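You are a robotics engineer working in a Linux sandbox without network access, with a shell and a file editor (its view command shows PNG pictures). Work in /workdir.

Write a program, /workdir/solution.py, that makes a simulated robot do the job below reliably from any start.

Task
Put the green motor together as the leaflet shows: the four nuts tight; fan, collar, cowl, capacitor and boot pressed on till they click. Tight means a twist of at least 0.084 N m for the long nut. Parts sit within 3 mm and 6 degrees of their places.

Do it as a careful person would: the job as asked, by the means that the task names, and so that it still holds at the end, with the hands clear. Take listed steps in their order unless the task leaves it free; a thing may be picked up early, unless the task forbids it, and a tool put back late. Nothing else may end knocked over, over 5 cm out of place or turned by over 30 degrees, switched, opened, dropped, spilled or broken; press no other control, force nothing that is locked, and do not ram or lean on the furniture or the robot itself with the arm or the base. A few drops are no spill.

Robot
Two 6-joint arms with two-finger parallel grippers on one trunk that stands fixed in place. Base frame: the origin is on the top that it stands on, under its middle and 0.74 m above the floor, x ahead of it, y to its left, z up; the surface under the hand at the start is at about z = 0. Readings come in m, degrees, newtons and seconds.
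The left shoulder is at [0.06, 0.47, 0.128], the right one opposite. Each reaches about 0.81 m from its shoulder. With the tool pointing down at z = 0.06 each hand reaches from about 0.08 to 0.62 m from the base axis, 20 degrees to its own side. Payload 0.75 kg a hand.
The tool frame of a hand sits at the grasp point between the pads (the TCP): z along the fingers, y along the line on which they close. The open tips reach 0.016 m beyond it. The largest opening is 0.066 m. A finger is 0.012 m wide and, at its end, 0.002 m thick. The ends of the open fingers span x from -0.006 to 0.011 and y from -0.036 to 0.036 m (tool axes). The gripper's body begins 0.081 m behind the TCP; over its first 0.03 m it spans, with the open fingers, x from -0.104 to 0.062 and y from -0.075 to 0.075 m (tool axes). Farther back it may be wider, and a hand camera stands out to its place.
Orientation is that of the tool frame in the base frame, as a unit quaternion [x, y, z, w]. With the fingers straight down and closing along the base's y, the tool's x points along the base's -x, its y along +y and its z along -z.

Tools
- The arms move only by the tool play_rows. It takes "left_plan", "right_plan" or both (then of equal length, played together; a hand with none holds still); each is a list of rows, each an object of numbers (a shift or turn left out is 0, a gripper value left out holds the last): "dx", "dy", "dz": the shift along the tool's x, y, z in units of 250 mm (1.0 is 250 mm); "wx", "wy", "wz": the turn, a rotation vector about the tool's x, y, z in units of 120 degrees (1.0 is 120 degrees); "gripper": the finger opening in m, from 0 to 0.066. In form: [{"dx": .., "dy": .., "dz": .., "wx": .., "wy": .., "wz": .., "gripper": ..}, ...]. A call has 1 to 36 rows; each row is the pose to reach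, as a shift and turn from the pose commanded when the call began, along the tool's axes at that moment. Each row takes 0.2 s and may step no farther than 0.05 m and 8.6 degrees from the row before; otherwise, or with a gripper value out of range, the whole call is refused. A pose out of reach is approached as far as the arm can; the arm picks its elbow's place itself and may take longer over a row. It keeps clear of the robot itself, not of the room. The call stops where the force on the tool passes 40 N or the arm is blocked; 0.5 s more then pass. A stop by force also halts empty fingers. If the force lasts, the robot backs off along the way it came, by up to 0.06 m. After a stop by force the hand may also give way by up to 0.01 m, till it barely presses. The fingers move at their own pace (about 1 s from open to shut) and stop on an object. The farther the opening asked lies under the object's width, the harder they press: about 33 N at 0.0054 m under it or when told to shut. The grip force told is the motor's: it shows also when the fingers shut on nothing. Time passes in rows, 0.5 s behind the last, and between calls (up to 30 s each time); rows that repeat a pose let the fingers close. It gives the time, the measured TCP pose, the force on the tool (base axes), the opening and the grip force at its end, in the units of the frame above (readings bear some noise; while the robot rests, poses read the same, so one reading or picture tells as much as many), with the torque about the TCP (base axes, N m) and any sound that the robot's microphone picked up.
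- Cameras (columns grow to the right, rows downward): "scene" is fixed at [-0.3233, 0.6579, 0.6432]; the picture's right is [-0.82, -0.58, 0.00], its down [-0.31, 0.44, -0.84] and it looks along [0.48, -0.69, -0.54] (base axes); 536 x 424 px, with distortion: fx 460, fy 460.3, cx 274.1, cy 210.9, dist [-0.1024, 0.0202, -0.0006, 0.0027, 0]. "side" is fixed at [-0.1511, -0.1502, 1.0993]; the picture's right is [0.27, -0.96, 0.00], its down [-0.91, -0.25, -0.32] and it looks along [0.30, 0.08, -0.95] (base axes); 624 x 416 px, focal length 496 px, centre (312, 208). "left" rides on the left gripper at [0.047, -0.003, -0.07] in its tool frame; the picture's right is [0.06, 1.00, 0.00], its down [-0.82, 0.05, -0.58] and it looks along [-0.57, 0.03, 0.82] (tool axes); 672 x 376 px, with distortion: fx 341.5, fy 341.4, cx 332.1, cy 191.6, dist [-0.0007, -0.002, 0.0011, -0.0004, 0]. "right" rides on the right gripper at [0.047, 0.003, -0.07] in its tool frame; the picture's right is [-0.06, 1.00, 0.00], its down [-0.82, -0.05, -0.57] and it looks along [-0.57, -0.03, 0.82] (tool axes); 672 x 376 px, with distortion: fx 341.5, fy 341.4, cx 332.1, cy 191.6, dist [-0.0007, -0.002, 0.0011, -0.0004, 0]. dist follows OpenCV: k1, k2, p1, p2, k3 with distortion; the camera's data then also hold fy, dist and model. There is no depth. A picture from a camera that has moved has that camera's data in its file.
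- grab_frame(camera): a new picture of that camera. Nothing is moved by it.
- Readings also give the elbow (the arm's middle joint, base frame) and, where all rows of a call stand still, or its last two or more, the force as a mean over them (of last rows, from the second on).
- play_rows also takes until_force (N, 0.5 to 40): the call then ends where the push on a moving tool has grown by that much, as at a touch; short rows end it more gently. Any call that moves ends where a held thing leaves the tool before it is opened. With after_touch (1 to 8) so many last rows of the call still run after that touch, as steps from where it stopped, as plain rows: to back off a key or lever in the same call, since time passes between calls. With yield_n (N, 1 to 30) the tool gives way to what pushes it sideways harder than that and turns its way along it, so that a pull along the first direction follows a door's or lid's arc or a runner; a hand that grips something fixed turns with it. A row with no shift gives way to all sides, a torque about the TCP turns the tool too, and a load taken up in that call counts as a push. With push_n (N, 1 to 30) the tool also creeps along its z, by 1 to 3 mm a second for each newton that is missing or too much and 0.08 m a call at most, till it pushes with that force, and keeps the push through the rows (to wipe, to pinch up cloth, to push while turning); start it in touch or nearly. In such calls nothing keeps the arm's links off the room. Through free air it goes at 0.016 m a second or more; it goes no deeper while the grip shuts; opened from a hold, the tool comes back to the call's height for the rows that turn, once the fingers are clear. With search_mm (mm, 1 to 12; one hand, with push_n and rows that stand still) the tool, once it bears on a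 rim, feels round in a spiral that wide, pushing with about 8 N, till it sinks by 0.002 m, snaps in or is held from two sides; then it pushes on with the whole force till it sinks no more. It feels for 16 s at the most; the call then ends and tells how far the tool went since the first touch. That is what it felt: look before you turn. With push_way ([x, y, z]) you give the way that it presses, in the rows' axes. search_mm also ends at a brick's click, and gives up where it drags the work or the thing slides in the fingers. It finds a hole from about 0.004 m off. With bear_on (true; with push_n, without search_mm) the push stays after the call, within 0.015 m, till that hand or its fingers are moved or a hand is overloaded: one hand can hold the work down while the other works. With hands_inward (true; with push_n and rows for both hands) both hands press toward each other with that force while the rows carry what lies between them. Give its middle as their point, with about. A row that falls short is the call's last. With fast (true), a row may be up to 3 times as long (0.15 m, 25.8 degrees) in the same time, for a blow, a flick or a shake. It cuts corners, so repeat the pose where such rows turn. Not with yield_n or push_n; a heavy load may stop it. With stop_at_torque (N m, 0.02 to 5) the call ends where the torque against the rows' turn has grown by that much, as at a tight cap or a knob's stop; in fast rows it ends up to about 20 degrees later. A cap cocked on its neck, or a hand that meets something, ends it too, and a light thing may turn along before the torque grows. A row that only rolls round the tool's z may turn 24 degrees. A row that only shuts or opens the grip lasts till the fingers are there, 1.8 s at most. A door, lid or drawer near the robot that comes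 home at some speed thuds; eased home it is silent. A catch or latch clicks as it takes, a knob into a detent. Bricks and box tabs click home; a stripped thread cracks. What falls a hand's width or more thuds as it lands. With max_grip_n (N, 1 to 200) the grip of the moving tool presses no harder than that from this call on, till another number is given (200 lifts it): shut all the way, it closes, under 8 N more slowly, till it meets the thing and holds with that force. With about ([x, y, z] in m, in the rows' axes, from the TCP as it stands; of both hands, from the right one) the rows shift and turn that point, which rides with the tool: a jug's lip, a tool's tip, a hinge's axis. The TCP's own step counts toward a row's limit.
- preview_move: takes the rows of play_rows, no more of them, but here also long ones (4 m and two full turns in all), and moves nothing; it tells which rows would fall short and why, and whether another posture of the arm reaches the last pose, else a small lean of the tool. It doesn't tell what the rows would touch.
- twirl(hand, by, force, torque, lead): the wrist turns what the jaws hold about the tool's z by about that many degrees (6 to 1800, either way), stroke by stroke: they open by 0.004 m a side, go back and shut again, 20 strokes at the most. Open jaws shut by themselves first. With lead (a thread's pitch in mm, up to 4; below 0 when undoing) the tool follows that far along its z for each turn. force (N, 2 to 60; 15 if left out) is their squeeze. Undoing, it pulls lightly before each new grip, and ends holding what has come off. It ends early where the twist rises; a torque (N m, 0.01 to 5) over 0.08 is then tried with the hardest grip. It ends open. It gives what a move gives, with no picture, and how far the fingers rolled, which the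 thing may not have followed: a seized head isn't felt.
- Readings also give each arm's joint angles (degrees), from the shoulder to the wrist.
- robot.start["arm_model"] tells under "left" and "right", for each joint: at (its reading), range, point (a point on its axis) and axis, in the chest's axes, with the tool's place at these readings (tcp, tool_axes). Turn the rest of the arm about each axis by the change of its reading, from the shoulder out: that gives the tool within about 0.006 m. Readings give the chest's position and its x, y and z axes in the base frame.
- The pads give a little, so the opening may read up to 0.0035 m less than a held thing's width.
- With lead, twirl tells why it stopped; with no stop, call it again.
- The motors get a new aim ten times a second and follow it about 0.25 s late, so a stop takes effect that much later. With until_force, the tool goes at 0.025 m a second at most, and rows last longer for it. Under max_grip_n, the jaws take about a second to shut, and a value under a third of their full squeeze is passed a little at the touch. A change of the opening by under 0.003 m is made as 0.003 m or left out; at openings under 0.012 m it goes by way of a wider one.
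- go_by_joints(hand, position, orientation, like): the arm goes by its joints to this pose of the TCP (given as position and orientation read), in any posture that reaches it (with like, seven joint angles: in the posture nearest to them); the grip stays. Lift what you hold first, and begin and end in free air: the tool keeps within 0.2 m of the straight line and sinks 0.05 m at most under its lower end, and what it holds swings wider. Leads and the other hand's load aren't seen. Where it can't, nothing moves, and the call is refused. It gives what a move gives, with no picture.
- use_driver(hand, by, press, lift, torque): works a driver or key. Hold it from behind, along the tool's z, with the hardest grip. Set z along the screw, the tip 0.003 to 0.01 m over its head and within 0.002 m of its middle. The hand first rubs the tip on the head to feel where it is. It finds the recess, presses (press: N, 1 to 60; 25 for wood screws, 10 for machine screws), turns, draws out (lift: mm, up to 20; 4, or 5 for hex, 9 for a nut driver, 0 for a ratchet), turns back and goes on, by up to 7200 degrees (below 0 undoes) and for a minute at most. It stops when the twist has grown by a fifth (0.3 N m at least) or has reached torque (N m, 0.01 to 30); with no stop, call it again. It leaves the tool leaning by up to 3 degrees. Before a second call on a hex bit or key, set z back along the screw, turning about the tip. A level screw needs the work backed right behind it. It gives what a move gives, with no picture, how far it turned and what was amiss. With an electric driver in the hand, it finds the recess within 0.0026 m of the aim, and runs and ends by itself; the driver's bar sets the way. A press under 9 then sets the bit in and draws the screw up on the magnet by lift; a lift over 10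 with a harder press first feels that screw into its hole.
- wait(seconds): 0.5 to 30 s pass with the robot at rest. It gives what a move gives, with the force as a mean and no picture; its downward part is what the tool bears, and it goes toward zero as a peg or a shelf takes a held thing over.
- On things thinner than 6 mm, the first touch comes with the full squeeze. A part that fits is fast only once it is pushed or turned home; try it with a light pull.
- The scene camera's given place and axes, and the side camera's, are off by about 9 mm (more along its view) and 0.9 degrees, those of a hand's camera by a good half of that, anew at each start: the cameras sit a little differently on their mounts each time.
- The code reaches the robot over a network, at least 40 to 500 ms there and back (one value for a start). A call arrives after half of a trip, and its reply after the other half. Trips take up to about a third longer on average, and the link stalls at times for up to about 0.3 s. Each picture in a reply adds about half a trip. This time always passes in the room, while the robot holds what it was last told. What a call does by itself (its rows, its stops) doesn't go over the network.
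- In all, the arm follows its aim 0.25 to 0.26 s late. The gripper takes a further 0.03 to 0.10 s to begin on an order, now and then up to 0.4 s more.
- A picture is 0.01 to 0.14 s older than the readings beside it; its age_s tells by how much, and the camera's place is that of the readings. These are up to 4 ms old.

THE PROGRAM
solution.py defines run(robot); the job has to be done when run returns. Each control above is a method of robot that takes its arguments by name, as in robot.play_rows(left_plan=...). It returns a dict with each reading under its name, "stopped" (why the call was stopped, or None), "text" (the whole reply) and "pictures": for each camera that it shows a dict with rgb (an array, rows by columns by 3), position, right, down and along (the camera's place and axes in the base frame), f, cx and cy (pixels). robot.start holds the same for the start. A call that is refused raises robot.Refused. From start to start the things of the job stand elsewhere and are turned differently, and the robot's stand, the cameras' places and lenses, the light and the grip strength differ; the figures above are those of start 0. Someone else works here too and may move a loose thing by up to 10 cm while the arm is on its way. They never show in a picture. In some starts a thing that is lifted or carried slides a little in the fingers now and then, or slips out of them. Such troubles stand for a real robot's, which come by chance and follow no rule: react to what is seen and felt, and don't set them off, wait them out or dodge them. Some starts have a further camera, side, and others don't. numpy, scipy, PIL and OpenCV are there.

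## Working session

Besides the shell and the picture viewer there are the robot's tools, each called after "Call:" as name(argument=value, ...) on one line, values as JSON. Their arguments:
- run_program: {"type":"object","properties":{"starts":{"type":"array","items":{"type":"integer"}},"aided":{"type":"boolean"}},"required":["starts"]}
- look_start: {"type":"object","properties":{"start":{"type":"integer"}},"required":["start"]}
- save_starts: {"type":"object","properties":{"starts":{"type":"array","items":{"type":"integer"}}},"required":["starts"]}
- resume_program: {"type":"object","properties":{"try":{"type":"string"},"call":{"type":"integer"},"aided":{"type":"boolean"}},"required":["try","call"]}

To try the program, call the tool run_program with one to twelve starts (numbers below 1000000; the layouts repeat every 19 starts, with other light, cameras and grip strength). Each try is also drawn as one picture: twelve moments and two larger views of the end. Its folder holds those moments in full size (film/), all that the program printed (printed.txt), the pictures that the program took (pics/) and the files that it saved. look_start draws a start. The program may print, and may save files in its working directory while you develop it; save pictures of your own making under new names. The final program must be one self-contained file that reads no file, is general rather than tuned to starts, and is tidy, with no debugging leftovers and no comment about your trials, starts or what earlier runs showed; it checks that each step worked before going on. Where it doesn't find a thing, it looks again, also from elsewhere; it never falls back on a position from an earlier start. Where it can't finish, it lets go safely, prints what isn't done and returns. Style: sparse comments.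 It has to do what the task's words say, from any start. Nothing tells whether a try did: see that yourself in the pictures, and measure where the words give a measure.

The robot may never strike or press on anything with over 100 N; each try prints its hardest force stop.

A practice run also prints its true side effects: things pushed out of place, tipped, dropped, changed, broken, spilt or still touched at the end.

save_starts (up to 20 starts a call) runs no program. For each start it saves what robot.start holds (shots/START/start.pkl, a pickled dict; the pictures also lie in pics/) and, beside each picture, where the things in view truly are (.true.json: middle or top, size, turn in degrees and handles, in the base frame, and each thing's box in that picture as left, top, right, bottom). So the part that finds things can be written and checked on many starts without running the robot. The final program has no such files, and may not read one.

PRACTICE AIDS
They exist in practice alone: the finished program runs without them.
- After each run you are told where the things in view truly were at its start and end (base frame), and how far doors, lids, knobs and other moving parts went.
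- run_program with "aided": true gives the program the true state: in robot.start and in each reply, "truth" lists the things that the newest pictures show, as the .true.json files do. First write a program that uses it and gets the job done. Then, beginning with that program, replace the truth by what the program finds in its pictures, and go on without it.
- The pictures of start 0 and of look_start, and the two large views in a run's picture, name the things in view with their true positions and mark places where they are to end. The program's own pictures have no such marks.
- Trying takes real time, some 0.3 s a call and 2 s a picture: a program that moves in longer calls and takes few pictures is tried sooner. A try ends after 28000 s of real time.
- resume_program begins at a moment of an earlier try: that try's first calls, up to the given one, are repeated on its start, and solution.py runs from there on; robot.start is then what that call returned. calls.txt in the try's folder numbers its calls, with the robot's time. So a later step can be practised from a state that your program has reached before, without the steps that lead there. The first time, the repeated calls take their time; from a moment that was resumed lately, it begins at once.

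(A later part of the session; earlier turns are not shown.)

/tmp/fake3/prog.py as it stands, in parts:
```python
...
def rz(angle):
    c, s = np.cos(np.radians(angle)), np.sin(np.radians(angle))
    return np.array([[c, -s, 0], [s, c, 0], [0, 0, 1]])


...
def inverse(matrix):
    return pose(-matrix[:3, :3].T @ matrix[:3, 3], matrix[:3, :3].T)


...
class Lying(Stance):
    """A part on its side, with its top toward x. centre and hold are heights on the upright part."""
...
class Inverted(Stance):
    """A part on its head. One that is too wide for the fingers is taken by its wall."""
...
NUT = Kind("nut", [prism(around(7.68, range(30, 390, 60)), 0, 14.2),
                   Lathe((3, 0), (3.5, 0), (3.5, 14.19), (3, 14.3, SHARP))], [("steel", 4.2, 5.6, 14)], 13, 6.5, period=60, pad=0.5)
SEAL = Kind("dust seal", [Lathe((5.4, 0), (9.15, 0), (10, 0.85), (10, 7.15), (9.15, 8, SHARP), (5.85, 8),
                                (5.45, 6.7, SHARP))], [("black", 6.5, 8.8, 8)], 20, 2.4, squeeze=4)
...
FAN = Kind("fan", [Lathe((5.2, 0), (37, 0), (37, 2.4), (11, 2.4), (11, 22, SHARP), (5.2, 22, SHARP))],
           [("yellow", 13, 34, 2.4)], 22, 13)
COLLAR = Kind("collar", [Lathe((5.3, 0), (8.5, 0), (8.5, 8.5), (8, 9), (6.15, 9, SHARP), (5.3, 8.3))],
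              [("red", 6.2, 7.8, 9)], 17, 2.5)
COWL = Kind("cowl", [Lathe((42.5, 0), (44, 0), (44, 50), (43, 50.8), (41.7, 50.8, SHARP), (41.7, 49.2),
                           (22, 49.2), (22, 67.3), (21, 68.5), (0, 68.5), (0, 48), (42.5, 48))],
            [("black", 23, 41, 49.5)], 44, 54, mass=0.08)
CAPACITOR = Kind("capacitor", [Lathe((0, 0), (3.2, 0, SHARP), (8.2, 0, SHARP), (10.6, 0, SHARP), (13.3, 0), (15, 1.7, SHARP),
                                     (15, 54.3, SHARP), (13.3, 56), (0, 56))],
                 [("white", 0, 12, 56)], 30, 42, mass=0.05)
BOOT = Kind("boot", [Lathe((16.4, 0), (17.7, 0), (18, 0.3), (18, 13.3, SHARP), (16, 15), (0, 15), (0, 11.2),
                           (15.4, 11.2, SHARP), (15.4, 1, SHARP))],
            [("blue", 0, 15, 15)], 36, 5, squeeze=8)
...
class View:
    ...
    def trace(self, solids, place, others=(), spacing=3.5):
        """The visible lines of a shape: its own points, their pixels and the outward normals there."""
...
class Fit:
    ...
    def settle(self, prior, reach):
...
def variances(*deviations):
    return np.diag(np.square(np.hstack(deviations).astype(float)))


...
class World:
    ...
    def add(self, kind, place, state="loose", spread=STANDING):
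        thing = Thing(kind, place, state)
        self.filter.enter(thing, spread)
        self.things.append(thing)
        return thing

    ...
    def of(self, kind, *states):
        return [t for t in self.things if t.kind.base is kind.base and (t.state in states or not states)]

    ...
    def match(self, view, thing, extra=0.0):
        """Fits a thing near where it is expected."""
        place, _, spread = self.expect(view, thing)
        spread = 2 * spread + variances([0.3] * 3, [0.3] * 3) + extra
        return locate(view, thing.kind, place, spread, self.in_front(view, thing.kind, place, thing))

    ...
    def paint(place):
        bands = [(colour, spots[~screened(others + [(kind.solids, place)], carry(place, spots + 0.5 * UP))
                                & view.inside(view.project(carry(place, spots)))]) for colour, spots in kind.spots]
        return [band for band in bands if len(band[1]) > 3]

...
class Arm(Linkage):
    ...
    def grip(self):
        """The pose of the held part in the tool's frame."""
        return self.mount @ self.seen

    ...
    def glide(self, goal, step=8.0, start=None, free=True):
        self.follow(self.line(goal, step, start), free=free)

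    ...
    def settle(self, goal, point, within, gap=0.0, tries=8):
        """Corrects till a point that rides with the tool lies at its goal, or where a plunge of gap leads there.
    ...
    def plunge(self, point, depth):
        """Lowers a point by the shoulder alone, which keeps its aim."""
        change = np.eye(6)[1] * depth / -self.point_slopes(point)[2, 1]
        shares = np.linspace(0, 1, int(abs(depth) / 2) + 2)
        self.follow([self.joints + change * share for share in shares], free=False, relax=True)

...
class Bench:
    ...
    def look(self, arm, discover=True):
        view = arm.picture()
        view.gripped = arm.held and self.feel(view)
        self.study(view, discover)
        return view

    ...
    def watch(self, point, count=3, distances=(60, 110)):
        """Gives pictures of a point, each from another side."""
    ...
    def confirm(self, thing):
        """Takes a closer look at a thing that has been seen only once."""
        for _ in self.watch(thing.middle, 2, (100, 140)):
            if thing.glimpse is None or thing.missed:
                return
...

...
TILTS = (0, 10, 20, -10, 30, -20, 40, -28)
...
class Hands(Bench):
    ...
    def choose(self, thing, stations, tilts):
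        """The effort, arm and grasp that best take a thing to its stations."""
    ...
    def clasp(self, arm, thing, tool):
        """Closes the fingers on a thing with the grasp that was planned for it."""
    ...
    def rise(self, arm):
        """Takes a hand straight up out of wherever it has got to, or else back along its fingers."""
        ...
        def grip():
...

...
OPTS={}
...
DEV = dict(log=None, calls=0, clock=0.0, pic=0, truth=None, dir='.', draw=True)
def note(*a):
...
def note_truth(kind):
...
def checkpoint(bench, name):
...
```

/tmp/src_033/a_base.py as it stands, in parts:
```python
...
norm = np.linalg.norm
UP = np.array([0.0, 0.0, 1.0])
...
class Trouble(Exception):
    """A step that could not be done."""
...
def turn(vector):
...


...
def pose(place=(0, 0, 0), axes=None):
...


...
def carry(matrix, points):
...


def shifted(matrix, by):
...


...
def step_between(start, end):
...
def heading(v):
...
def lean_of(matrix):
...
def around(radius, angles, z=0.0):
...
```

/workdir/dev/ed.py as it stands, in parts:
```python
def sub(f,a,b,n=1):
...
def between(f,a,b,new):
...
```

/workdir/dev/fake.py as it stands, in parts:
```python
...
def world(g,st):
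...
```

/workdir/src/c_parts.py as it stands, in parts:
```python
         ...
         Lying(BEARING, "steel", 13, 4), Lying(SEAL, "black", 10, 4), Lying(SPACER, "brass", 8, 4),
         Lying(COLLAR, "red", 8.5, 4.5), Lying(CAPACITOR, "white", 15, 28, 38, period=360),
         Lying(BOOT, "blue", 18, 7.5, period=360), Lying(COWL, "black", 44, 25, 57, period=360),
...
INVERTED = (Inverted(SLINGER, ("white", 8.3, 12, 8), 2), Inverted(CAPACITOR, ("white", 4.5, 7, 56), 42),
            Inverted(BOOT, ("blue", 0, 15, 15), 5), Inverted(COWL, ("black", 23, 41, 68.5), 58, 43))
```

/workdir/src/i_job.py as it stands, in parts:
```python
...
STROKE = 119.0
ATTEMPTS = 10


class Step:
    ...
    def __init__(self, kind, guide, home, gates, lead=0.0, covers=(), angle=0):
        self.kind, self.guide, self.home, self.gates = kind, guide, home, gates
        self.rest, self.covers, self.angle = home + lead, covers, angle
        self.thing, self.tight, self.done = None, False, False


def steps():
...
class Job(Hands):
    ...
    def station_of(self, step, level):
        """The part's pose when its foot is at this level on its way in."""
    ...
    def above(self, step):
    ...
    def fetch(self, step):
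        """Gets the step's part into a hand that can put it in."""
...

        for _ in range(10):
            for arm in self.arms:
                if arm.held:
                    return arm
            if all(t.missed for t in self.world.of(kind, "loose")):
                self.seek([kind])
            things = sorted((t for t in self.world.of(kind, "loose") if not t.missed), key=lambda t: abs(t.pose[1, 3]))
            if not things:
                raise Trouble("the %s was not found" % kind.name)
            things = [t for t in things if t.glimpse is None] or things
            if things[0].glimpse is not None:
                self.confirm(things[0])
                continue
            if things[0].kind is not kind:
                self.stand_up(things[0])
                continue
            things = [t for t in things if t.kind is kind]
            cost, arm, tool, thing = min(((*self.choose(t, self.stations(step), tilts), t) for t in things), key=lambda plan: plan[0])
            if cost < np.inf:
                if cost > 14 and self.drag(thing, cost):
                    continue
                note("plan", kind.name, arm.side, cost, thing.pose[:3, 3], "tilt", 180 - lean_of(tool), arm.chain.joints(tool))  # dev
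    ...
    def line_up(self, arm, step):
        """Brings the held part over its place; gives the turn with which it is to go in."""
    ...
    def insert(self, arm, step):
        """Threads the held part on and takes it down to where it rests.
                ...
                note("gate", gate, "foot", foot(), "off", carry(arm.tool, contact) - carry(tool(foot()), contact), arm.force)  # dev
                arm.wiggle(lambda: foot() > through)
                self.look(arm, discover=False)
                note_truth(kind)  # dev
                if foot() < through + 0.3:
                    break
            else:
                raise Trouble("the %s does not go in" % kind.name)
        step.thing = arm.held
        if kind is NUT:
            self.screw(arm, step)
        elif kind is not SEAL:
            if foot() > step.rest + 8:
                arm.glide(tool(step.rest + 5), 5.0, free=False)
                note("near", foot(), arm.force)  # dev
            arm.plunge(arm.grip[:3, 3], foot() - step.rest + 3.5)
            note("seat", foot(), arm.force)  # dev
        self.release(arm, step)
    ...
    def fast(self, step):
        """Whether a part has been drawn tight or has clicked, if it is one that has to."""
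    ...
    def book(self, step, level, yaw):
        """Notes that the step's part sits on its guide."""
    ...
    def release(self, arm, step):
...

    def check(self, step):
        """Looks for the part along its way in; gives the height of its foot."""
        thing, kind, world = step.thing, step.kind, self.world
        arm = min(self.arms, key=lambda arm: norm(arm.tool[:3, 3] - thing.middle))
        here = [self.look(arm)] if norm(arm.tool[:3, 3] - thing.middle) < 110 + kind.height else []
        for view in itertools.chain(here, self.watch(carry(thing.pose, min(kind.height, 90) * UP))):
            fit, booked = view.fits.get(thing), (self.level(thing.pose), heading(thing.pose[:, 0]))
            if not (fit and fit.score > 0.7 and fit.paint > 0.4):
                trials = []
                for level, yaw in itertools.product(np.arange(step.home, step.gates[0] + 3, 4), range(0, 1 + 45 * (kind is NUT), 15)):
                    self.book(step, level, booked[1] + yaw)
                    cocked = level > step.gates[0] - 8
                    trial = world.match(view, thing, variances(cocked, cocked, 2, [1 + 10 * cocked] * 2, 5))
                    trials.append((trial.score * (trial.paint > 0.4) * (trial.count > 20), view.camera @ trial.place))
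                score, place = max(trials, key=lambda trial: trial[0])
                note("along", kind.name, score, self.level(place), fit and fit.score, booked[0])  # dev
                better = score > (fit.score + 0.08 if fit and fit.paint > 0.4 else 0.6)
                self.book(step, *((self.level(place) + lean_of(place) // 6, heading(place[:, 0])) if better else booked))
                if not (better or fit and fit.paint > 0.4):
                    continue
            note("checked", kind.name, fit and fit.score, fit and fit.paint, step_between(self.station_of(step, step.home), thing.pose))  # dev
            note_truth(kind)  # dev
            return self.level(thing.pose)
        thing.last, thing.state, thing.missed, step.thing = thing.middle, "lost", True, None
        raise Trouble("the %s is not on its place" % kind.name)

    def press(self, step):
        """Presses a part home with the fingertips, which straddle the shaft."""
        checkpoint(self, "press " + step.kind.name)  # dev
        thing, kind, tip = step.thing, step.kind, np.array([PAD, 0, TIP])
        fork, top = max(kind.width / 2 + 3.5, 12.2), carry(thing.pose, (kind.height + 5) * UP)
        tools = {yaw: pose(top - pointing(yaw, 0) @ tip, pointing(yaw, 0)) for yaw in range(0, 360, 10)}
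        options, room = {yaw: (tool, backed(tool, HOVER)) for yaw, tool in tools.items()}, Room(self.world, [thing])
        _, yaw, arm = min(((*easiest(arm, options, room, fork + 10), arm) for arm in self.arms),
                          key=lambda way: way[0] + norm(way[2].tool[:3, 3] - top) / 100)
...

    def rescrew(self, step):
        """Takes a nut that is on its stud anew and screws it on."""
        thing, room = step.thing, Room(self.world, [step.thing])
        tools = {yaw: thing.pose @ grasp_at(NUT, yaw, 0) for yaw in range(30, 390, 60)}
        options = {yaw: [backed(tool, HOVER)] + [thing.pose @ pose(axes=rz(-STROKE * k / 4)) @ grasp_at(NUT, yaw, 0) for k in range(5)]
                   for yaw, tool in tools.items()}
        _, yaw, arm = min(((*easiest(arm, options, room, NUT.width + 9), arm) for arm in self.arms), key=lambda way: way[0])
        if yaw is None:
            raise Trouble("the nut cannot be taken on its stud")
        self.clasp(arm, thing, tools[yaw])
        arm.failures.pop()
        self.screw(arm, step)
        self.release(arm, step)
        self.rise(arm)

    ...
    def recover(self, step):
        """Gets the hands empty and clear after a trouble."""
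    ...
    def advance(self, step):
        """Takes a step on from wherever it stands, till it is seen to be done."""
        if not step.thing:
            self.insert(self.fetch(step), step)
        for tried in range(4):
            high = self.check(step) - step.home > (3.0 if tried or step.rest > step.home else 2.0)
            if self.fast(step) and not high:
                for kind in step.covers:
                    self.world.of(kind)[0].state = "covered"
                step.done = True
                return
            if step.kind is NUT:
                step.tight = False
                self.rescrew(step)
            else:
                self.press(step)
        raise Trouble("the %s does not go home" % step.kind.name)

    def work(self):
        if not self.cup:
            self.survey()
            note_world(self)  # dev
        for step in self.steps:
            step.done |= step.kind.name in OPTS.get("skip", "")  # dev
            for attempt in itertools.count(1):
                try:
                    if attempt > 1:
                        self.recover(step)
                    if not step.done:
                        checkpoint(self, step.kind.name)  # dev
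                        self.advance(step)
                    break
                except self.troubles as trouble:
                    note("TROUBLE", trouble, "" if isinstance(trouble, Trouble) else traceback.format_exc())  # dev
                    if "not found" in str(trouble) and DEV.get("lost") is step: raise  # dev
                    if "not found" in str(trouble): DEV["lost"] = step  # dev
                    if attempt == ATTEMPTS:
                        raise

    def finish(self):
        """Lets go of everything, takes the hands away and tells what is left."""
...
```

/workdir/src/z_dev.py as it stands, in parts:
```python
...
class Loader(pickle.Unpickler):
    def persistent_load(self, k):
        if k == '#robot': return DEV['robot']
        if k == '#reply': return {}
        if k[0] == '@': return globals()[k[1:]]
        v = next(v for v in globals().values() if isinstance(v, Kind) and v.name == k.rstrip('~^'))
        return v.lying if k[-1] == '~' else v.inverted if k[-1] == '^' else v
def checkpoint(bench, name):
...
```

View /workdir/v/a.png

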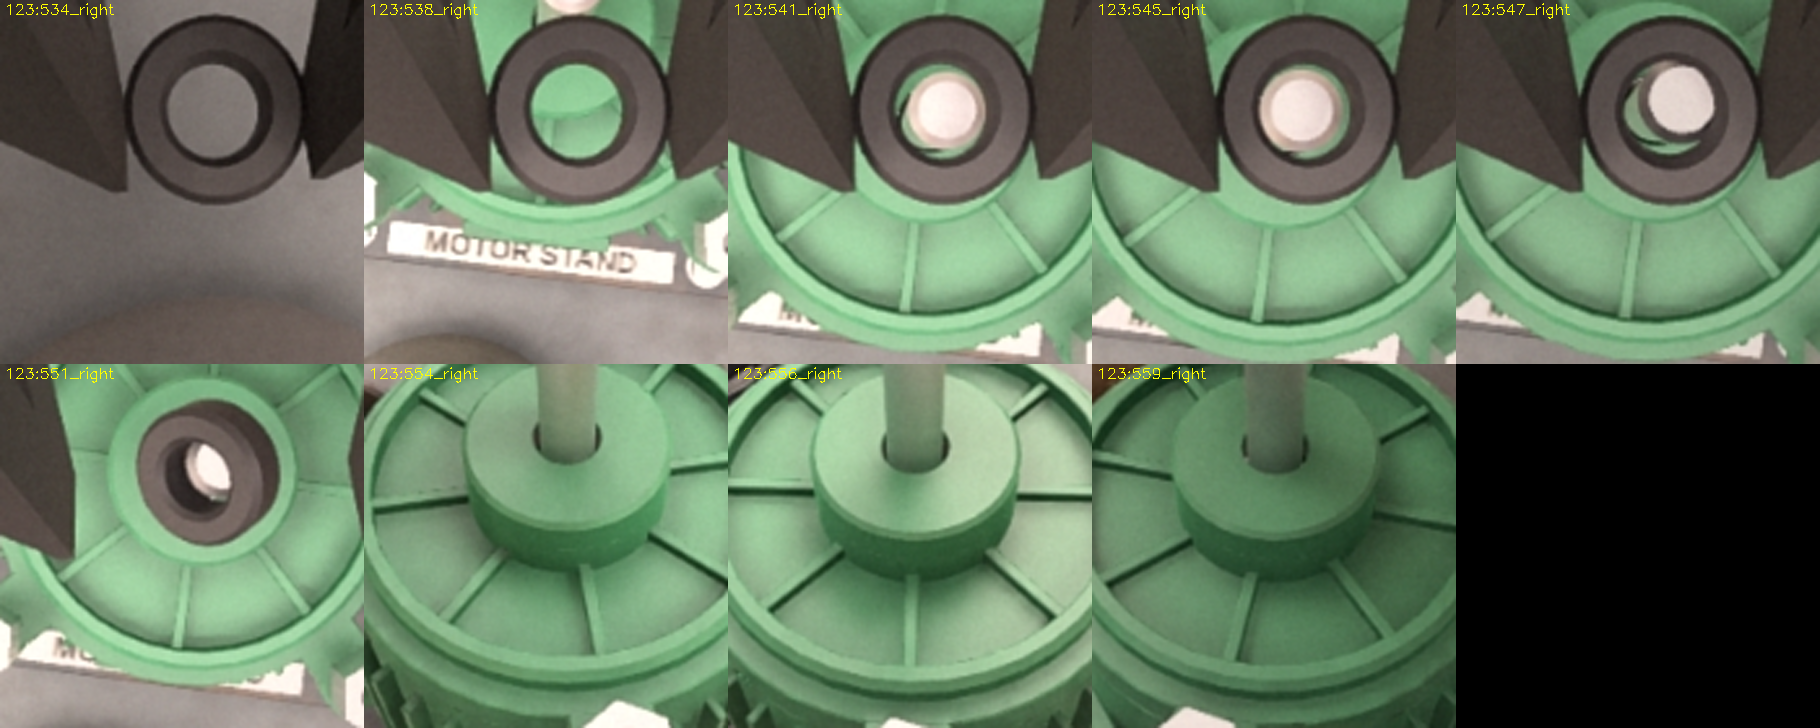

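```bash
cd /workdir; export OMP_NUM_THREADS=1 OPENBLAS_NUM_THREADS=1; cat dev/ed.py; grep -n "twin\|\.inverted\|\.lying\|period" src/[a-y]_*.py | grep -v "^src/c_parts" | cut -c1-200; grep -n "def nudged" -A4 src/a_base.py; grep -n "def around" -A5 src/a_base.py; sed -n '/def either_way/,$p' src/e_world.py | sed -n '9,90p'
```

```text
def sub(f,a,b,n=1):
    f='/workdir/src/'+f.replace('.py','')+'.py' if '/' not in f else f
    s=open(f).read(); assert a in s,(f,a); assert n==0 or s.count(a)==1,('many',f,a); open(f,'w').write(s.replace(a,b))
def between(f,a,b,new):
    f='/workdir/src/'+f.replace('.py','')+'.py' if '/' not in f else f
    s=open(f).read(); i=s.index(a); j=len(s) if b is None else s.index(b,i+1); open(f,'w').write(s[:i]+new+s[j:])
src/a_base.py:104:def wrap(angle, period=360.0):
src/a_base.py:105:    return (angle + period / 2) % period - period / 2
src/e_world.py:229:        for thing.kind, thing.pose in ((kind, thing.pose), (kind.twin, thing.pose @ about)):
src/e_world.py:282:        yaws = np.arange(0, kind.period or 1, 15)
src/g_scene.py:72:        for swing in (25, -25, 50, -50, 75, -75) * (best.score < 0.5 or kind is ROTOR.lying):
src/g_scene.py:93:            if loose and thing.fallen and kind.twin and size > 22:
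src/g_scene.py:138:            stances = ([kind] * (kind not in (BLOCK, ROTOR) or not rotor.missed) + [kind.lying] * bool(gone)
src/g_scene.py:139:                       + [kind.inverted] * any(t.fallen for t in gone))
src/h_hand.py:25:    grip = grip @ pose(axes=rz(180 * (kind.period == 180 and grip[2, 0] > 0))) @ kind.turned
src/h_hand.py:28:    return kind.base.lying, grip @ pose(axes=rz(heading(grip[2]))) @ inverse(kind.base.lying.turned)
src/h_hand.py:78:            yaws = kind.on_side and range(180 * (tilt > 0), 180 * (tilt > 0) + 360, kind.period)
src/h_hand.py:86:        yaws = range(0, 360, kind.period if keyed and (kind is SHIELD or kind.on_side) else 10)
src/h_hand.py:249:        for (gap, spot), yaw in itertools.product(spots[:40:3] + spots[40::7], range(0, kind.period, 60) if kind.on_side else [0]):
77:def nudged(matrix, step):
78-    """The pose after a shift and a turn, both in its own axes."""
79-    return matrix @ pose(step[:3], turn(step[3:]))
80-
81-
112:def around(radius, angles, z=0.0):
113-    a = np.radians(np.asarray(angles, float))
114-    return np.stack([radius * np.cos(a), radius * np.sin(a), z + 0 * a], -1)
115-
116-
117-# ---------------------------------------------------------------- kinematics
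            thing.sure += counts * (scores - 0.5) @ (1, -1) / counts.max()
        note("either way", kind.name, type(kind).__name__, counts, scores, thing.sure)  # dev
        turned = bool(thing.sure < -0.03)
        thing.kind, thing.pose, _ = ways[turned]
        if turned:
            thing.sure = -thing.sure
            self.filter.reset(thing, STANDING)

    def calibrate_mount(self, view):
        """Finds the camera's place on the hand from the outlines of the empty fingers."""
        arm = view.arm
        solids, expected = finger_edges(arm.width), inverse(arm.mount)
        rows = self.filter.rows((arm, np.pad(-transfer(arm.mount), ((0, 0), (18, 6)))))
        spread = 2 * rows @ self.filter.spread @ rows.T + variances([0.3] * 3, [0.1] * 3)
        fit = Fit(view, solids, expected, spread, start=search(view, solids, expected, spread, count=1500)[1])
        if fit.score < 0.75:
            return False
        self.filter.correct(*self.filter.weigh(rows, expected, fit, variances([0.4] * 3, [0.2] * 3))[:2])
        return True

    def candidates(self, view, kind):
        """Places where the picture has this kind's colour and nothing known stands."""
        colour, inner, outer, level = kind.paint[0]
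        pitch = float(np.clip(outer / 8, 1.0, 4.0))
        xs, ys = np.arange(-150, 480, pitch), np.arange(-560, 560, pitch)
        pixels = np.empty((len(ys), len(xs), 2), np.float32)
        for rows in np.array_split(np.arange(len(ys)), 16):
            points = np.stack(np.meshgrid(xs, ys[rows], level), -1)[:, :, 0]
            points[..., 2] += self.ground(points) * (kind.size < 35)
            seen = carry(inverse(view.camera), points)
            pixels[rows] = np.where(seen[..., 2:] > 20, view.project(seen), -9)
        taken = self.shapes(view, [t for t in self.certain(view) if t.kind.height > 20 or t.kind.radius > kind.radius - 3])
        raised = [([solid for solid in solids if solid.hull[:, 2].max() > 7], place) for solids, place in taken]
        free = ~view.cover(view.screens + raised, 1)
        suits, shown = (cv2.remap(np.float32(layer), pixels, None, cv2.INTER_LINEAR)
                        for layer in (view.colour(colour) * free, free))
        reach = kind.radius + 7
        radii = norm(np.dstack(np.mgrid[-reach:reach + pitch:pitch, -reach:reach + pitch:pitch]), axis=-1)
        band, beyond = (radii > inner - 0.5) & (radii < outer + 0.5), (radii > reach - 4) & (radii < reach)
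        rest = (radii < inner - 2) | beyond if 2 < inner < 9 else beyond
        mean = lambda layer, kernel: cv2.filter2D(layer, -1, np.float32(kernel / kernel.sum()))
        response = (mean(suits, band) - mean(suits, rest)) / np.maximum(mean(shown, band), 0.6)
        peaks = (response > 0.3) & (response == cv2.dilate(response, np.ones((int(kind.radius / pitch) * 2 + 1,) * 2)))
        spots = [np.array([xs[j], ys[i], 0]) for i, j in np.argwhere(peaks)[np.argsort(-response[peaks])[:6]]]
        return [spot + self.ground(spot) * (kind.size < 35) * UP for spot in spots if on_bench(spot)]

    def examine(self, view, kind, spot):
        """The best fit of a thing of this kind that rests on the bench near a spot."""
        extra = variances([2 + min(kind.radius, 80) / 10] * 2, 0.1, 0.1, 0.1, 6)
        yaws = np.arange(0, kind.period or 1, 15)
        fits = [self.match(view, Thing(kind, pose(spot, rz(yaw))), extra) for yaw in yaws]
        return max(fits, key=lambda fit: fit.score)

    def discover(self, view, kind):
        """Fits of things of this kind that are not known to stand there."""
        found = []
        for spot in self.candidates(view, kind):
            fit = self.examine(view, kind, spot)
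            if fit.support > 0.6 and fit.paint > 0.5 and fit.share > 0.55:
                found.append(fit)
        return found


def locate(view, kind, place, spread, others):
    """Fits a kind of thing near a pose in the camera's frame, searching first if that is doubtful."""
    middle = carry(place, kind.middle)
    across = np.eye(3) - np.outer(unit(middle), unit(middle))
    motion = across @ place[:3, :3] @ transfer(pose(-kind.middle))[:3]
    doubt = np.sqrt(np.trace(motion @ spread @ motion.T)) * view.focal[0] / norm(middle)

    def paint(place):
        bands = [(colour, spots[~screened(others + [(kind.solids, place)], carry(place, spots + 0.5 * UP))
                                & view.inside(view.project(carry(place, spots)))]) for colour, spots in kind.spots]
        return [band for band in bands if len(band[1]) > 3]

    start = search(view, kind.solids, place, spread, others, paint(place))[1] if doubt > 2 else place
    fit = Fit(view, kind.solids, place, spread, 3.0, others, start)
    fit.paint = min((view.colour(colour)[tuple(np.rint(view.project(carry(fit.place, spots))).astype(int).T[::-1])].mean()
                     for colour, spots in paint(fit.place)), default=0.0)
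    fit.support = fit.score + 0.12 * ramp(fit.count, 90, 200)
    fit.merit = fit.support + fit.paint / 4
    return fit
```

```bash
cd /workdir; export OMP_NUM_THREADS=1 OPENBLAS_NUM_THREADS=1; python - <<'EOF'
import sys; sys.path.insert(0,'dev')
from ed import *
sub('c_parts','Lying(COLLAR, "red", 8.5, 4.5), Lying(CAPACITOR','Lying(COLLAR, "red", 8.5, 4.5, period=360), Lying(CAPACITOR')
sub('c_parts','''Inverted(COWL, ("black", 23, 41, 68.5), 58, 43))
''','''Inverted(COWL, ("black", 23, 41, 68.5), 58, 43))

# The collar looks the same either way up, but clicks only one way.
FLIPPED_COLLAR = Inverted(COLLAR, COLLAR.paint[0], COLLAR.tips)
COLLAR.inverted = COLLAR.twin = COLLAR.lying.twin = FLIPPED_COLLAR.twin = None
''')
sub('z_dev',"return v.lying if k[-1] == '~' else v.inverted if k[-1] == '^' else v","return v.lying if k[-1] == '~' else (v.inverted or FLIPPED_COLLAR) if k[-1] == '^' else v")
sub('i_job','''ATTEMPTS = 10
''','''ATTEMPTS, PRESSES, SEARCHES = 14, 2, 3
''')
sub('i_job','''        self.thing, self.tight, self.done = None, False, False
''','''        self.thing, self.tight, self.done = None, False, False
        self.presses = self.searches = 0
''')
sub('i_job','''            if not things:
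                raise Trouble("the %s was not found" % kind.name)
''','''            if not things:
                step.searches += 1
                step.thing = next(t for t in self.world.of(kind) if t.missed)
                step.thing.kind = kind
                self.book(step, step.rest, 0)
                raise Trouble("the %s was not found" % kind.name)
''')
sub('i_job','''        step.thing = arm.held
        if kind is NUT:''','''        step.thing, step.presses = arm.held, 0
        if kind is NUT:''')
between('i_job','    def check(self, step):','    def press(self, step):','''    def trace(self, view, step):
        """The score and the pose of the part's best fit along its way in, also where it hangs cocked on the first rim."""
        thing, kind, gate = step.thing, step.kind, step.gates[0]
        yaw, trials = heading(thing.pose[:, 0]), []
        turns = [(0, 0, angle) for angle in range(0, 1 + 45 * (kind is NUT), 15)]
        starts = list(itertools.product(np.arange(step.home, gate + 3, 4), turns))
        starts += [(gate - 3, lean) for lean in around(28, range(0, 360, 45)) if kind.height < 20 and kind is not NUT]
        for level, turned in starts:
            self.book(step, level, yaw)
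            thing.pose, cocked = thing.pose @ pose(axes=turn(turned)), level > gate - 8
            trial = self.world.match(view, thing, variances(cocked, cocked, 2, [1 + 10 * cocked] * 2, 5))
            trials.append((trial.score * (trial.paint > 0.4) * (trial.count > 20), view.camera @ trial.place))
        return max(trials, key=lambda trial: trial[0])

    def check(self, step):
        """Looks for the part on its guide; gives the height of its foot."""
        thing, kind = step.thing, step.kind
        arm = min(self.arms, key=lambda arm: norm(arm.tool[:3, 3] - thing.middle))
        here = [self.look(arm)] if norm(arm.tool[:3, 3] - thing.middle) < 110 + kind.height else []
        low, high = (carry(place, min(kind.height, 90) * UP) for place in (thing.pose, self.station_of(step, step.gates[0])))
        for view in itertools.chain(here, self.watch(low), self.watch(high, 2)):
            fit, booked = view.fits.get(thing), (self.level(thing.pose), heading(thing.pose[:, 0]))
            if not (fit and fit.score > 0.7 and fit.paint > 0.4):
                score, place = self.trace(view, step)
                note("along", kind.name, score, self.level(place), lean_of(place), fit and fit.score, booked[0])  # dev
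                better = score > (fit.score + 0.08 if fit and fit.paint > 0.4 else 0.6)
                self.book(step, *((self.level(place) + lean_of(place) // 6, heading(place[:, 0])) if better else booked))
                if not (better or fit and fit.paint > 0.4):
                    continue
            note("checked", kind.name, fit and fit.score, fit and fit.paint, step_between(self.station_of(step, step.home), thing.pose))  # dev
            note_truth(kind)  # dev
            return self.level(thing.pose)
        thing.last, thing.state, thing.missed, thing.fallen, step.thing = thing.middle, "lost", True, True, None
        raise Trouble("the %s is not on its place" % kind.name)

''')
sub('i_job','''    def rescrew(self, step):''','''    def take_off(self, step):
        """Lifts a part that does not go home off its guide. A collar that has fallen is then taken to be on its head."""
        checkpoint(self, "take off " + step.kind.name)  # dev
        thing, kind = step.thing, step.kind
        lift = (self.above(step) - self.level(thing.pose)) * UP
        _, arm, tool = self.choose(thing, [shifted(thing.pose, lift)], TILTS)
        if arm is None:
            return
        self.clasp(arm, thing, tool)
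        arm.failures.pop()
        arm.load = kind.mass
        arm.glide(shifted(arm.tool, lift), 3.0, free=False)
        step.thing = None
        note_truth(kind)  # dev
        if kind is COLLAR and thing.fallen:
            thing.kind = FLIPPED_COLLAR

    def rescrew(self, step):''')
sub('i_job','''            else:
                self.press(step)
        raise Trouble("the %s does not go home" % step.kind.name)
''','''            elif step.presses < PRESSES:
                step.presses += 1
                self.press(step)
            else:
                step.presses = 0
                self.take_off(step)
                break
        raise Trouble("the %s does not go home" % step.kind.name)
''')
sub('i_job','''                    if "not found" in str(trouble) and DEV.get("lost") is step: raise  # dev
                    if "not found" in str(trouble): DEV["lost"] = step  # dev
                    if attempt == ATTEMPTS:''','''                    if attempt == ATTEMPTS or step.searches == SEARCHES:''')
EOF
grep -n "^def turn" -A3 src/a_base.py; cat dev/build.py; ls dev; cat dev/x*.py | tail -60
```

```text
34:def turn(vector):
35-    return cv2.Rodrigues(np.radians(np.asarray(vector, float)))[0]
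36-
37-
38:def turn_of(matrix):
39-    return np.degrees(Rotation.from_matrix(matrix).as_rotvec())
40-
41-
import glob,sys,re
final='final' in sys.argv
src=''.join(open(f).read() for f in sorted(glob.glob('/workdir/src/[a-y]_*.py')))
if final:
    src=''.join(l for l in src.splitlines(True) if not l.rstrip().endswith('# dev'))
else:
    opts=dict(a.split('=',1) for a in sys.argv[1:] if '=' in a)
    src+='\n\nOPTS=%r\n'%opts+open('/workdir/src/z_dev.py').read()
    if 'exp' in opts: src+='\n'+open('/workdir/dev/'+opts['exp']).read()
compile(src,'solution.py','exec')
open('/workdir/solution.py','w').write(src)
print(len(src.splitlines()),'lines','final' if final else 'dev')
at.py
ba.py
ba004.pkl
ba2.py
build.py
calls.py
cam.py
crop.py
crops.py
data.py
drops.py
e1.py
e10.py
e2.py
e3.py
e4.py
e5.py
e6.py
e7.py
e8.py
e9.py
ed.py
fake.py
fing.py
fing2.py
harvest.py
jlog.py
k1.py
k2.py
kfit.py
kin.py
lagfit.py
lg.sh
lib.py
lib0.py
lines.py
load.py
mon.sh
mont.py
obs.py
ortho.py
oz.py
p1.py
p2.py
p6.py
p7.py
refine.py
replay.py
s1.py
s2.py
s3.py
s4.py
s5.py
shape.py
slides.py
slips.py
sm.py
sp1.py
sp2.py
sp3.py
stiff.py
t.py
tab.py
tracks.pkl
tri.py
x1.py
x2.py
x3.py
x4.py
x5.py
x6.py
x7.py
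x8.py
zoom.py
zz.py
    if thing.missed: b.seek([K])
    if thing.kind is I: return
    if thing.kind is not L or thing.missed: raise Trouble('not laid')
    M = copy.copy(L); M.twin = None; centre = -L.turned[0, 3]
    M.hold = {COWL: 4, CAPACITOR: 18}.get(K, centre) - centre
    if K is COWL: M.wall, M.width, M.tips = 43, 3, 44
    thing.kind = M
    up = b.upending
    def upending(kind, place, room, bound=np.inf):
        best = (bound, None, None)
        for arm, tilt in itertools.product(b.arms, (44, 38, -35)):
            cost, tool = b.grasp(arm, kind, place, tilt, room, best[0], [180 * (tilt < 0)])
            if tool is not None: best = cost + (44 - abs(tilt)) / 6, arm, tool
        return best
    b.upending = upending
    try: _quarter(b, thing, lambda g: (I, g @ L.turned @ inverse(I.turned)))
    finally:
        del b.upending
        if thing.kind is M: thing.kind = L
def experiment(b):
    if not b.cup: b.survey(); note_world(b)
    seek = b.seek; b.seek = lambda kinds: seek(kinds, most=5)
    seed = int(1e4 * abs(b.robot.start['left_position'][0]) + 1e4 * abs(b.robot.start['right_position'][2]))
    rng = np.random.default_rng(seed); S = b.steps
    r = Thing(ROTOR, shifted(b.housing.pose, 14 * UP)); base = b.base; b.base = lambda step: r if step.guide == 'shaft' else base(step)
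    order = [S[i] for i in np.roll([12, 1, 14, 13], seed % 3)]
    for step in order:
        if time.time() - DEV['t0'] > float(OPTS.get('limit', 1500)): break
        kind = step.kind; checkpoint(b, kind.name)
        if kind is BOOT: step.guide = 'cup'
        thing = b.world.of(kind)[0]
        try:
            if thing.glimpse is not None: b.confirm(thing)
            _invert(b, thing)
        except b.troubles as t:
            note('TROUBLE inverting', t, '' if isinstance(t, Trouble) else traceback.format_exc())
            with suppress(*b.troubles): b.recover(step)
        _truth(b, kind, 'FELL'); checkpoint(b, 'fell ' + kind.name)
        b.world.put(thing, kind, upright(thing.pose)); thing.missed = thing.fallen = True
        arm = _regain(b, step, rng)
        note('RESULT', kind.name, bool(arm))
        if arm:
            with suppress(*b.troubles): b.set_down(arm)
        else: thing.state, thing.missed = ('fixed' if not thing.missed else 'covered'), False
        _truth(b, kind, 'ENDED')
    for arm in b.arms:
        with suppress(*b.troubles): b.park(arm)
def experiment(b):
    arm=b.left; t=b.world.of(SLINGER)[0]
    arm.clears_body=lambda tool: True
    cost,tool=b.grasp(arm,SLINGER,t.pose,40,Room(b.world,[t]))
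    def pv(name,tools,grip=None):
        qs=[arm.chain.joints(p) for p in tools]
        path=[*np.linspace(arm.joints,arm.home,4)[1:],*np.linspace(arm.home,qs[0],6)[1:],*qs[1:]]
        note(name,arm.width,grip,len(path),arm.robot.preview_move(left_plan=arm.rows([q-arm.deviation(q) for q in path],grip))['text'][:150])
    over=shifted(backed(tool,80),80*UP); inward=unit(-tool[:3,3]*[1,1,0])
    run=[over,shifted(tool,-20*inward),shifted(tool,30*inward)]
    for grip in (None,0,37,46,66): pv('rows',run,grip)
    for w in (0,20,37,46,66):
        arm.open_to(w); pv('real',run)
```

```bash
cd /workdir; cat dev/fake.py; cat dev/sm.py; cat dev/lg.sh
```

```text
"""fake.py START...: runs the sources on a kinematic stand-in with perfect sight, to test planning and control flow."""
import sys,pickle,glob,json,time
sys.path.insert(0,'/workdir/dev')
from replay import program
import numpy as np
LEAF={}
def world(g,st):
    K={'cleaned rotor':'ROTOR','white grease slinger':'SLINGER','sealed motor bearing':'BEARING','green end shield':'SHIELD','black dust seal':'SEAL','brass spacer':'SPACER','long nut':'NUT','yellow cooling fan':'FAN','red fan collar':'COLLAR','black fan cowl':'COWL','white motor capacitor':'CAPACITOR','blue capacitor boot':'BOOT'}
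    out=[];leaf=None
    for f in glob.glob(f'/workdir/shots/{st}/pics/*.true.json'):
        for t in json.load(open(f))['things']:
            if 'leaflet' in t['name']: leaf=t
            if t['name'] in K and not any(k is g[K[t['name']]] and abs(p[0,3]-1000*t['centre'][0])+abs(p[1,3]-1000*t['centre'][1])<2 for k,p in out):
                out.append((g[K[t['name']]],g['pose']([1000*t['centre'][0],1000*t['centre'][1],1000*t['foot_top_z'][0]],g['rz'](t['yaw']+90))))
    return out,leaf
class Fake:
    class Refused(Exception): pass
    def __init__(s,g,st):
        s.g=g; s.start=pickle.load(open(f'/workdir/shots/{st}/start.pkl','rb')); s.d={k:v for k,v in s.start.items() if k!='pictures'}
        s.ch={n:g['Chain'](1000*np.array(s.start['chest position'])+(60,470*w,0),n=='left') for n,w in (('left',1),('right',-1))}
        s.q={n:np.delete(np.array(s.start[n+'_joint angles'],float),2) for n in s.ch}; s.c={n:s.q[n].copy() for n in s.ch}; s.t=0; s.rng=np.random.default_rng(st); s.bench=None
    def move(s,n,c):
        g=s.g; s.c[n]=c; m=s.ch[n].moments(c); rest=c+g['SAG']*m; play=(g['PLAY']+g['PLAY_UNDER_LOAD']*abs(m))*(1+0.15*s.rng.normal(size=6))
        s.q[n]=np.clip(s.q[n],rest-play,rest+play)
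    def reply(s,dt):
        s.t+=dt; d=s.d; d['clock']=s.t; d['stopped']=None; d['text']=''
        for n in s.ch: d[n+'_position']=(s.ch[n].tool(s.q[n])[:3,3]/1000).round(4).tolist(); d[n+'_joint angles']=np.insert(s.q[n],2,0).round(1).tolist()
        return dict(d)
    def play_rows(s,**kw):
        g=s.g
        for n in s.ch:
            rows=kw.get(n+'_plan')
            if rows:
                assert 1<=len(rows)<=36; T=s.ch[n].tool(s.c[n]); last=T
                for r in rows:
                    P=g['nudged'](T,np.array([r[k] for k in ('dx','dy','dz','wx','wy','wz')])*np.repeat([250,120],3)); e=g['step_between'](last,P); last=P
                    assert np.linalg.norm(e[:3])<50 and np.linalg.norm(e[3:])<8.6 or np.abs(e[:5]).max()<1e-4 and abs(e[5])<24,('row too long',e)
                    s.move(n,s.ch[n].joints(P))
                    if 'gripper' in r:
                        w=1000*r['gripper']; tip=g['carry'](s.ch[n].tool(s.q[n]),(0,0,16))
                        for t in s.bench.world.things:
                            if t.kind.width and (t.state=='held' or t.state in('loose','placed') and np.linalg.norm(g['carry'](t.pose,(t.kind.hold,0,t.kind.tips))-tip)<10+t.kind.wall): w=max(w,t.kind.width-0.7)
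                        s.d[n+'_grip_width']=w/1000; s.d[n+'_finger_force']=2*(w-1000*r['gripper'])
                dt=0.5+0.2*len(rows); side=n
        d=s.reply(dt); d[side+'_torque']=[0,0,0.2]; d[side+'_contact_force']=[0,0,0]; rows=kw[side+'_plan']; d['heard']='snap' if len(rows)==6 and np.allclose([rows[-1][k] for k in ('dx','dy','dz')],[rows[-2][k] for k in ('dx','dy','dz')]) else None
        if 'stop_at_torque' in kw:
            s.n=getattr(s,'n',0)+1
            if s.n%3==0: d['stopped']='torque'; s.c[side]=s.q[side].copy()
        return d
    def preview_move(s,**kw):
        n=list(kw)[0][:-5]; g=s.g; r=kw[n+'_plan'][-1]; P=g['nudged'](s.ch[n].tool(s.c[n]),np.array([r[k] for k in ('dx','dy','dz','wx','wy','wz')])*np.repeat([250,120],3))
        R=lambda p: np.linalg.norm((p-s.ch[n].shoulder)[:2])
        return {'text':'fall short row 10 (row 10: body; short by 0.02 m' if R(P[:3,3])<112 or R(g['carry'](P,(0,0,-200)))<157 else 'ok'}
    def go_by_joints(s,hand,position,orientation):
        s.move(hand,s.ch[hand].joints(s.g['pose'](1000*np.array(position),s.g['Rotation'].from_quat(orientation).as_matrix()))); return s.reply(0.8)
    def twirl(s,hand,**kw):
        d=s.reply(20); d['stopped']='tight'; return d
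    def wait(s,seconds): return s.reply(seconds)
def attempt(st,opts={}):
    g=program(opts,f'/tmp/fake{st}'); R=Fake(g,st); things,leaf=world(g,st); pose,rz=g['pose'],g['rz']; Job=g['Job']
    class Sight:
        gripped=True
        def __init__(s,b): s.fits={t:type('F',(),dict(score=0.9,paint=1,merit=1.1)) for t in b.world.things}
    def survey(b):
        R.bench=b; W=b.world
        for a in b.arms:
            a.mount=pose((47,0,-70),np.array([[0,1,0],[-0.82,0,-0.57],[-0.57,0,0.82]]).T); a.mount[:3,:3]=g['Rotation'].from_matrix(a.mount[:3,:3]).as_matrix(); a.sync()
            a.follow(a.paced(np.linspace(a.joints,a.home,30)),66)
        def put(k,p): W.put(W.of(k,'lost')[0],k,p)
        for k,p in things: put(k,p)
        r=W.of(g['ROTOR'])[0].pose[:3,3]; put(g['BLOCK'],pose(r*[1,1,0])); b.housing=W.add(g['HOUSING'],pose(r*[1,1,0]+(-40,-175,0)),'fixed')
        b.cup=W.add(g['CUP'],b.housing.pose@pose((0,-73,0)),'fixed')
        if leaf: W.add(g['LEAFLET'],pose((1000*leaf['centre'][0],1000*leaf['centre'][1],0),rz(leaf['yaw']+90))@pose((-97,0,0)),'fixed')
        for t in W.things:
            if t.state=='lost':
                sp=[p for gap,p in b.free_spots(t) if p[0,3]<20 and (60<p[1,3]<300 if t.kind.name in('nut','bearing','slinger') else -300<p[1,3]<-60)]; put(t.kind,sp[R.rng.integers(len(sp))])
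        b.lens={a.side:g['View'](R.start['pictures'][a.side]) for a in b.arms}
    Job.survey=survey; Job.look=lambda b,arm,**kw: Sight(b); g['checkpoint']=lambda b,n: g['note']('=====',n)
    if 'patch' in opts: exec(open('/workdir/dev/'+opts['patch']).read(),dict(g=g,R=R,np=np))
    t0=time.time(); g['run'](R); L=open(f'/tmp/fake{st}/log.txt').read().splitlines()
    print(st,'calls',g['DEV']['calls'],'sim %.0f cpu %.0f'%(R.t,time.time()-t0),' '.join('%s:%s%.0f/%.1f'%(l.split(' plan ')[1].split()[0][:4],'L' if ' left ' in l else 'R',float(l.split('tilt ')[1].split()[0]),float(l.replace('right','left').split(' left ')[1].split()[0])) if ' plan ' in l else l.split('] ')[1][:44*('TROUB' in l)+5].upper() for l in L if ' plan ' in l or '] relay' in l or '] drag' in l or 'TROUBLE' in l),flush=True)
if __name__=='__main__':
    for st in [a for a in sys.argv[1:] if '=' not in a]: attempt(int(st),dict(a.split('=') for a in sys.argv[1:] if '=' in a))
"""sm.py RUNPREFIX: one block per run with troubles and oddities."""
import sys,glob,re
for d in sorted(glob.glob('/workdir/runs/%s*'%sys.argv[1]),key=lambda d:(d.split('_start')[0],int(d.split('start')[-1]))):
    try: L=open(d+'/log.txt').read().splitlines()
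    except OSError: continue
    out=[];last=None
    for l in L:
        m=re.match(r'\[(\d+) \d+s\] (.*)',l)
        if not m: continue
        n,t=m.groups(); w=t.split()
        if t.startswith('TROUBLE'): s='!'+t[8:].replace('the ','')
        elif "torque grew" in t: continue
        elif t.startswith('stopped'): s='STOP '+re.sub(r'\s+',' ',t[8:70])
        elif t.startswith(('relay','drag','REFUSED','Traceback')): s=t[:5].upper()
        elif t.startswith('reply') and ('thud' in t or 'pop' in t or 'crack' in t): s=re.search(r"'heard': '([^']*)'",t).group(1)
        elif t.startswith('reply') and 'snap' in t: s='snap'
        elif t.startswith('push') and last=='snap': out[-1]='snap@'+w[1]; last=None; continue
        elif t.startswith('END'): s=l
        else: continue
        if s!=last: out.append(n+':'+s if s!='snap' and not t.startswith('END') else s)
        last=s
    print(d.split('/')[-1],' | '.join(out))
#!/bin/bash
# lg.sh RUN FROM TO [exclude regex]
awk -v a=$2 -v b=$3 '{ if (match($0,/^\[[0-9]+/)) n=substr($0,2,RLENGTH-1)+0; if (n>=a && n<=b) print }' /workdir/runs/$1/log.txt | grep -vE "${4:-route|thing |arm }" | sed -E 's/^\[([0-9]+) [0-9]+s\]/\1/; s/ +/ /g; s/\[ /[/g; s/ \]/]/g; s/np.float64//g' | cut -c1-${5:-190}
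```

```bash
cd /workdir; export OMP_NUM_THREADS=1 OPENBLAS_NUM_THREADS=1; cat > dev/x9.py <<'EOF'
SEARCHES = 1
def _cock(b, arm, step, rng, by, depth):
    kind, yaw = step.kind, b.line_up(arm, step)
    off = around(by, rng.uniform(0, 360)); gate = step.gates[0]
    tool = lambda level: shifted(b.station_of(step, level), off) @ pose(axes=rz(yaw)) @ inverse(arm.grip)
    arm.glide(tool(b.above(step))); b.left.clicks = b.right.clicks = 0
    arm.glide(tool(gate + 9), 6.0); b.look(arm, discover=False)
    arm.glide(tool(gate + 4.5), 2.5)
    contact = arm.grip[:3, 3]
    for _ in range(2):
        arm.settle(tool(gate - 2), contact, (0.5, 1.6, 1.2, 5), 6.0); b.look(arm, discover=False)
    arm.plunge(contact, b.level(arm.tool @ arm.grip) - gate + depth)
    step.thing, step.presses = arm.held, 0
    b.release(arm, step); b.rise(arm); note('COCKED', kind.name, off)
def _patch(seed):
    rng = np.random.default_rng(seed); insert, fetch, first = Job.insert, Job.fetch, set()
    def _insert(b, arm, step):
        kind = step.kind
        if kind in first: return insert(b, arm, step)
        first.add(kind)
        if kind is SEAL:
            _cock(b, arm, step, rng, 1.6, 2.0)
            if seed % 3 == 0: step.presses = PRESSES
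        elif kind is BOOT: _cock(b, arm, step, rng, 3.2, 7.0)
        else:
            insert(b, arm, step)
            if kind is (FAN, COWL, CAPACITOR)[seed % 3]: step.presses = PRESSES
    def _fetch(b, step):
        if step.kind is COLLAR and 'flip' not in first:
            first.add('flip'); t = b.world.of(COLLAR)[0]
            if t.glimpse is not None: b.confirm(t)
            t.kind = FLIPPED_COLLAR
        return fetch(b, step)
    Job.insert, Job.fetch = _insert, _fetch
def experiment(b):
    seed = int(1e4 * abs(b.robot.start['left_position'][0]) + 1e4 * abs(b.robot.start['right_position'][2])) if 'seed' not in OPTS else int(OPTS['seed'])
    note('seed', seed % 3); _patch(seed)
    while True:
        try: b.work(); break
        except b.troubles as t:
            step = next(s for s in b.steps if not s.done); note('TROUBLE GAVE UP', step.kind.name, t); step.done = True
            with suppress(*b.troubles): b.recover(step)
            for s in b.steps:
                if step.guide == 'shaft' and s.guide == 'shaft' or s.kind is COWL: s.done = True
    b.finish()
EOF
sed -n '/def program/,/return/p' dev/replay.py; python dev/build.py skip=nut exp=x9.py
cat > dev/p8.py <<'EOF'
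Job=g['Job']; fast=Job.fast; cnt={}
take=Job.take_off
def take_off(b,step):
    cnt[step.kind]=1; take(b,step)
Job.take_off=take_off
Job.fast=lambda b,step: fast(b,step) and (step.kind in cnt or step.rest==step.home)
EOF
timeout 500 python dev/fake.py 6 skip=nut exp=x9.py patch=p8.py; tail -5 /tmp/fake6/log.txt
```

```text
def program(opts={},out='/tmp/rp'):
    src=''.join(open(f).read() for f in sorted(glob.glob('/workdir/src/[a-y]_*.py')))+'\n\nOPTS=%r\n'%opts+open('/workdir/src/z_dev.py').read()
    if 'exp' in opts: src+='\n'+open('/workdir/dev/'+opts['exp']).read()
    os.makedirs(out,exist_ok=True); open(out+'/prog.py','w').write(src); g={'__name__':'solution'}
    exec(compile(src,out+'/prog.py','exec'),g); g['DEV']['dir']=out
    return g
2687 lines dev
The motor is put together.
6 calls 797 sim 983 cpu 70 roto:L10/0.9 slin:L30/11.1 bear:L20/6.3 end:L10/3.5 dust:R0/3.0 spac:R0/3.1 fan:R0/1.9 TROUBLE THE FAN DOES NOT GO HOME  fan:R0/1.9 coll:R0/3.0 TROUBLE THE COLLAR DOES NOT GO HOME  RELAY coll:L10/3.2 cowl:R0/0.8 TROUBLE THE COWL DOES NOT GO HOME  cowl:R10/0.5 capa:R20/2.2 TROUBLE THE CAPACITOR DOES NOT GO HOME  capa:R10/1.2 boot:R0/3.8 TROUBLE THE BOOT DOES NOT GO HOME  boot:R10/3.1
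[791 972s] push 20 69.41 [ -4.22 -12.36 -36.08] [0. 0. 0.]
[792 974s] reply play_rows {'heard': 'snap'}
[796 979s] checked boot 0.9 1 [ 0.    0.    0.    0.    0.   -0.11]
[796 979s] route 143.1 (0, 0) (0, 0) 18 [np.float64(10.821073532104492), 30.0]
[797 983s] END cpu 71 real 70
```

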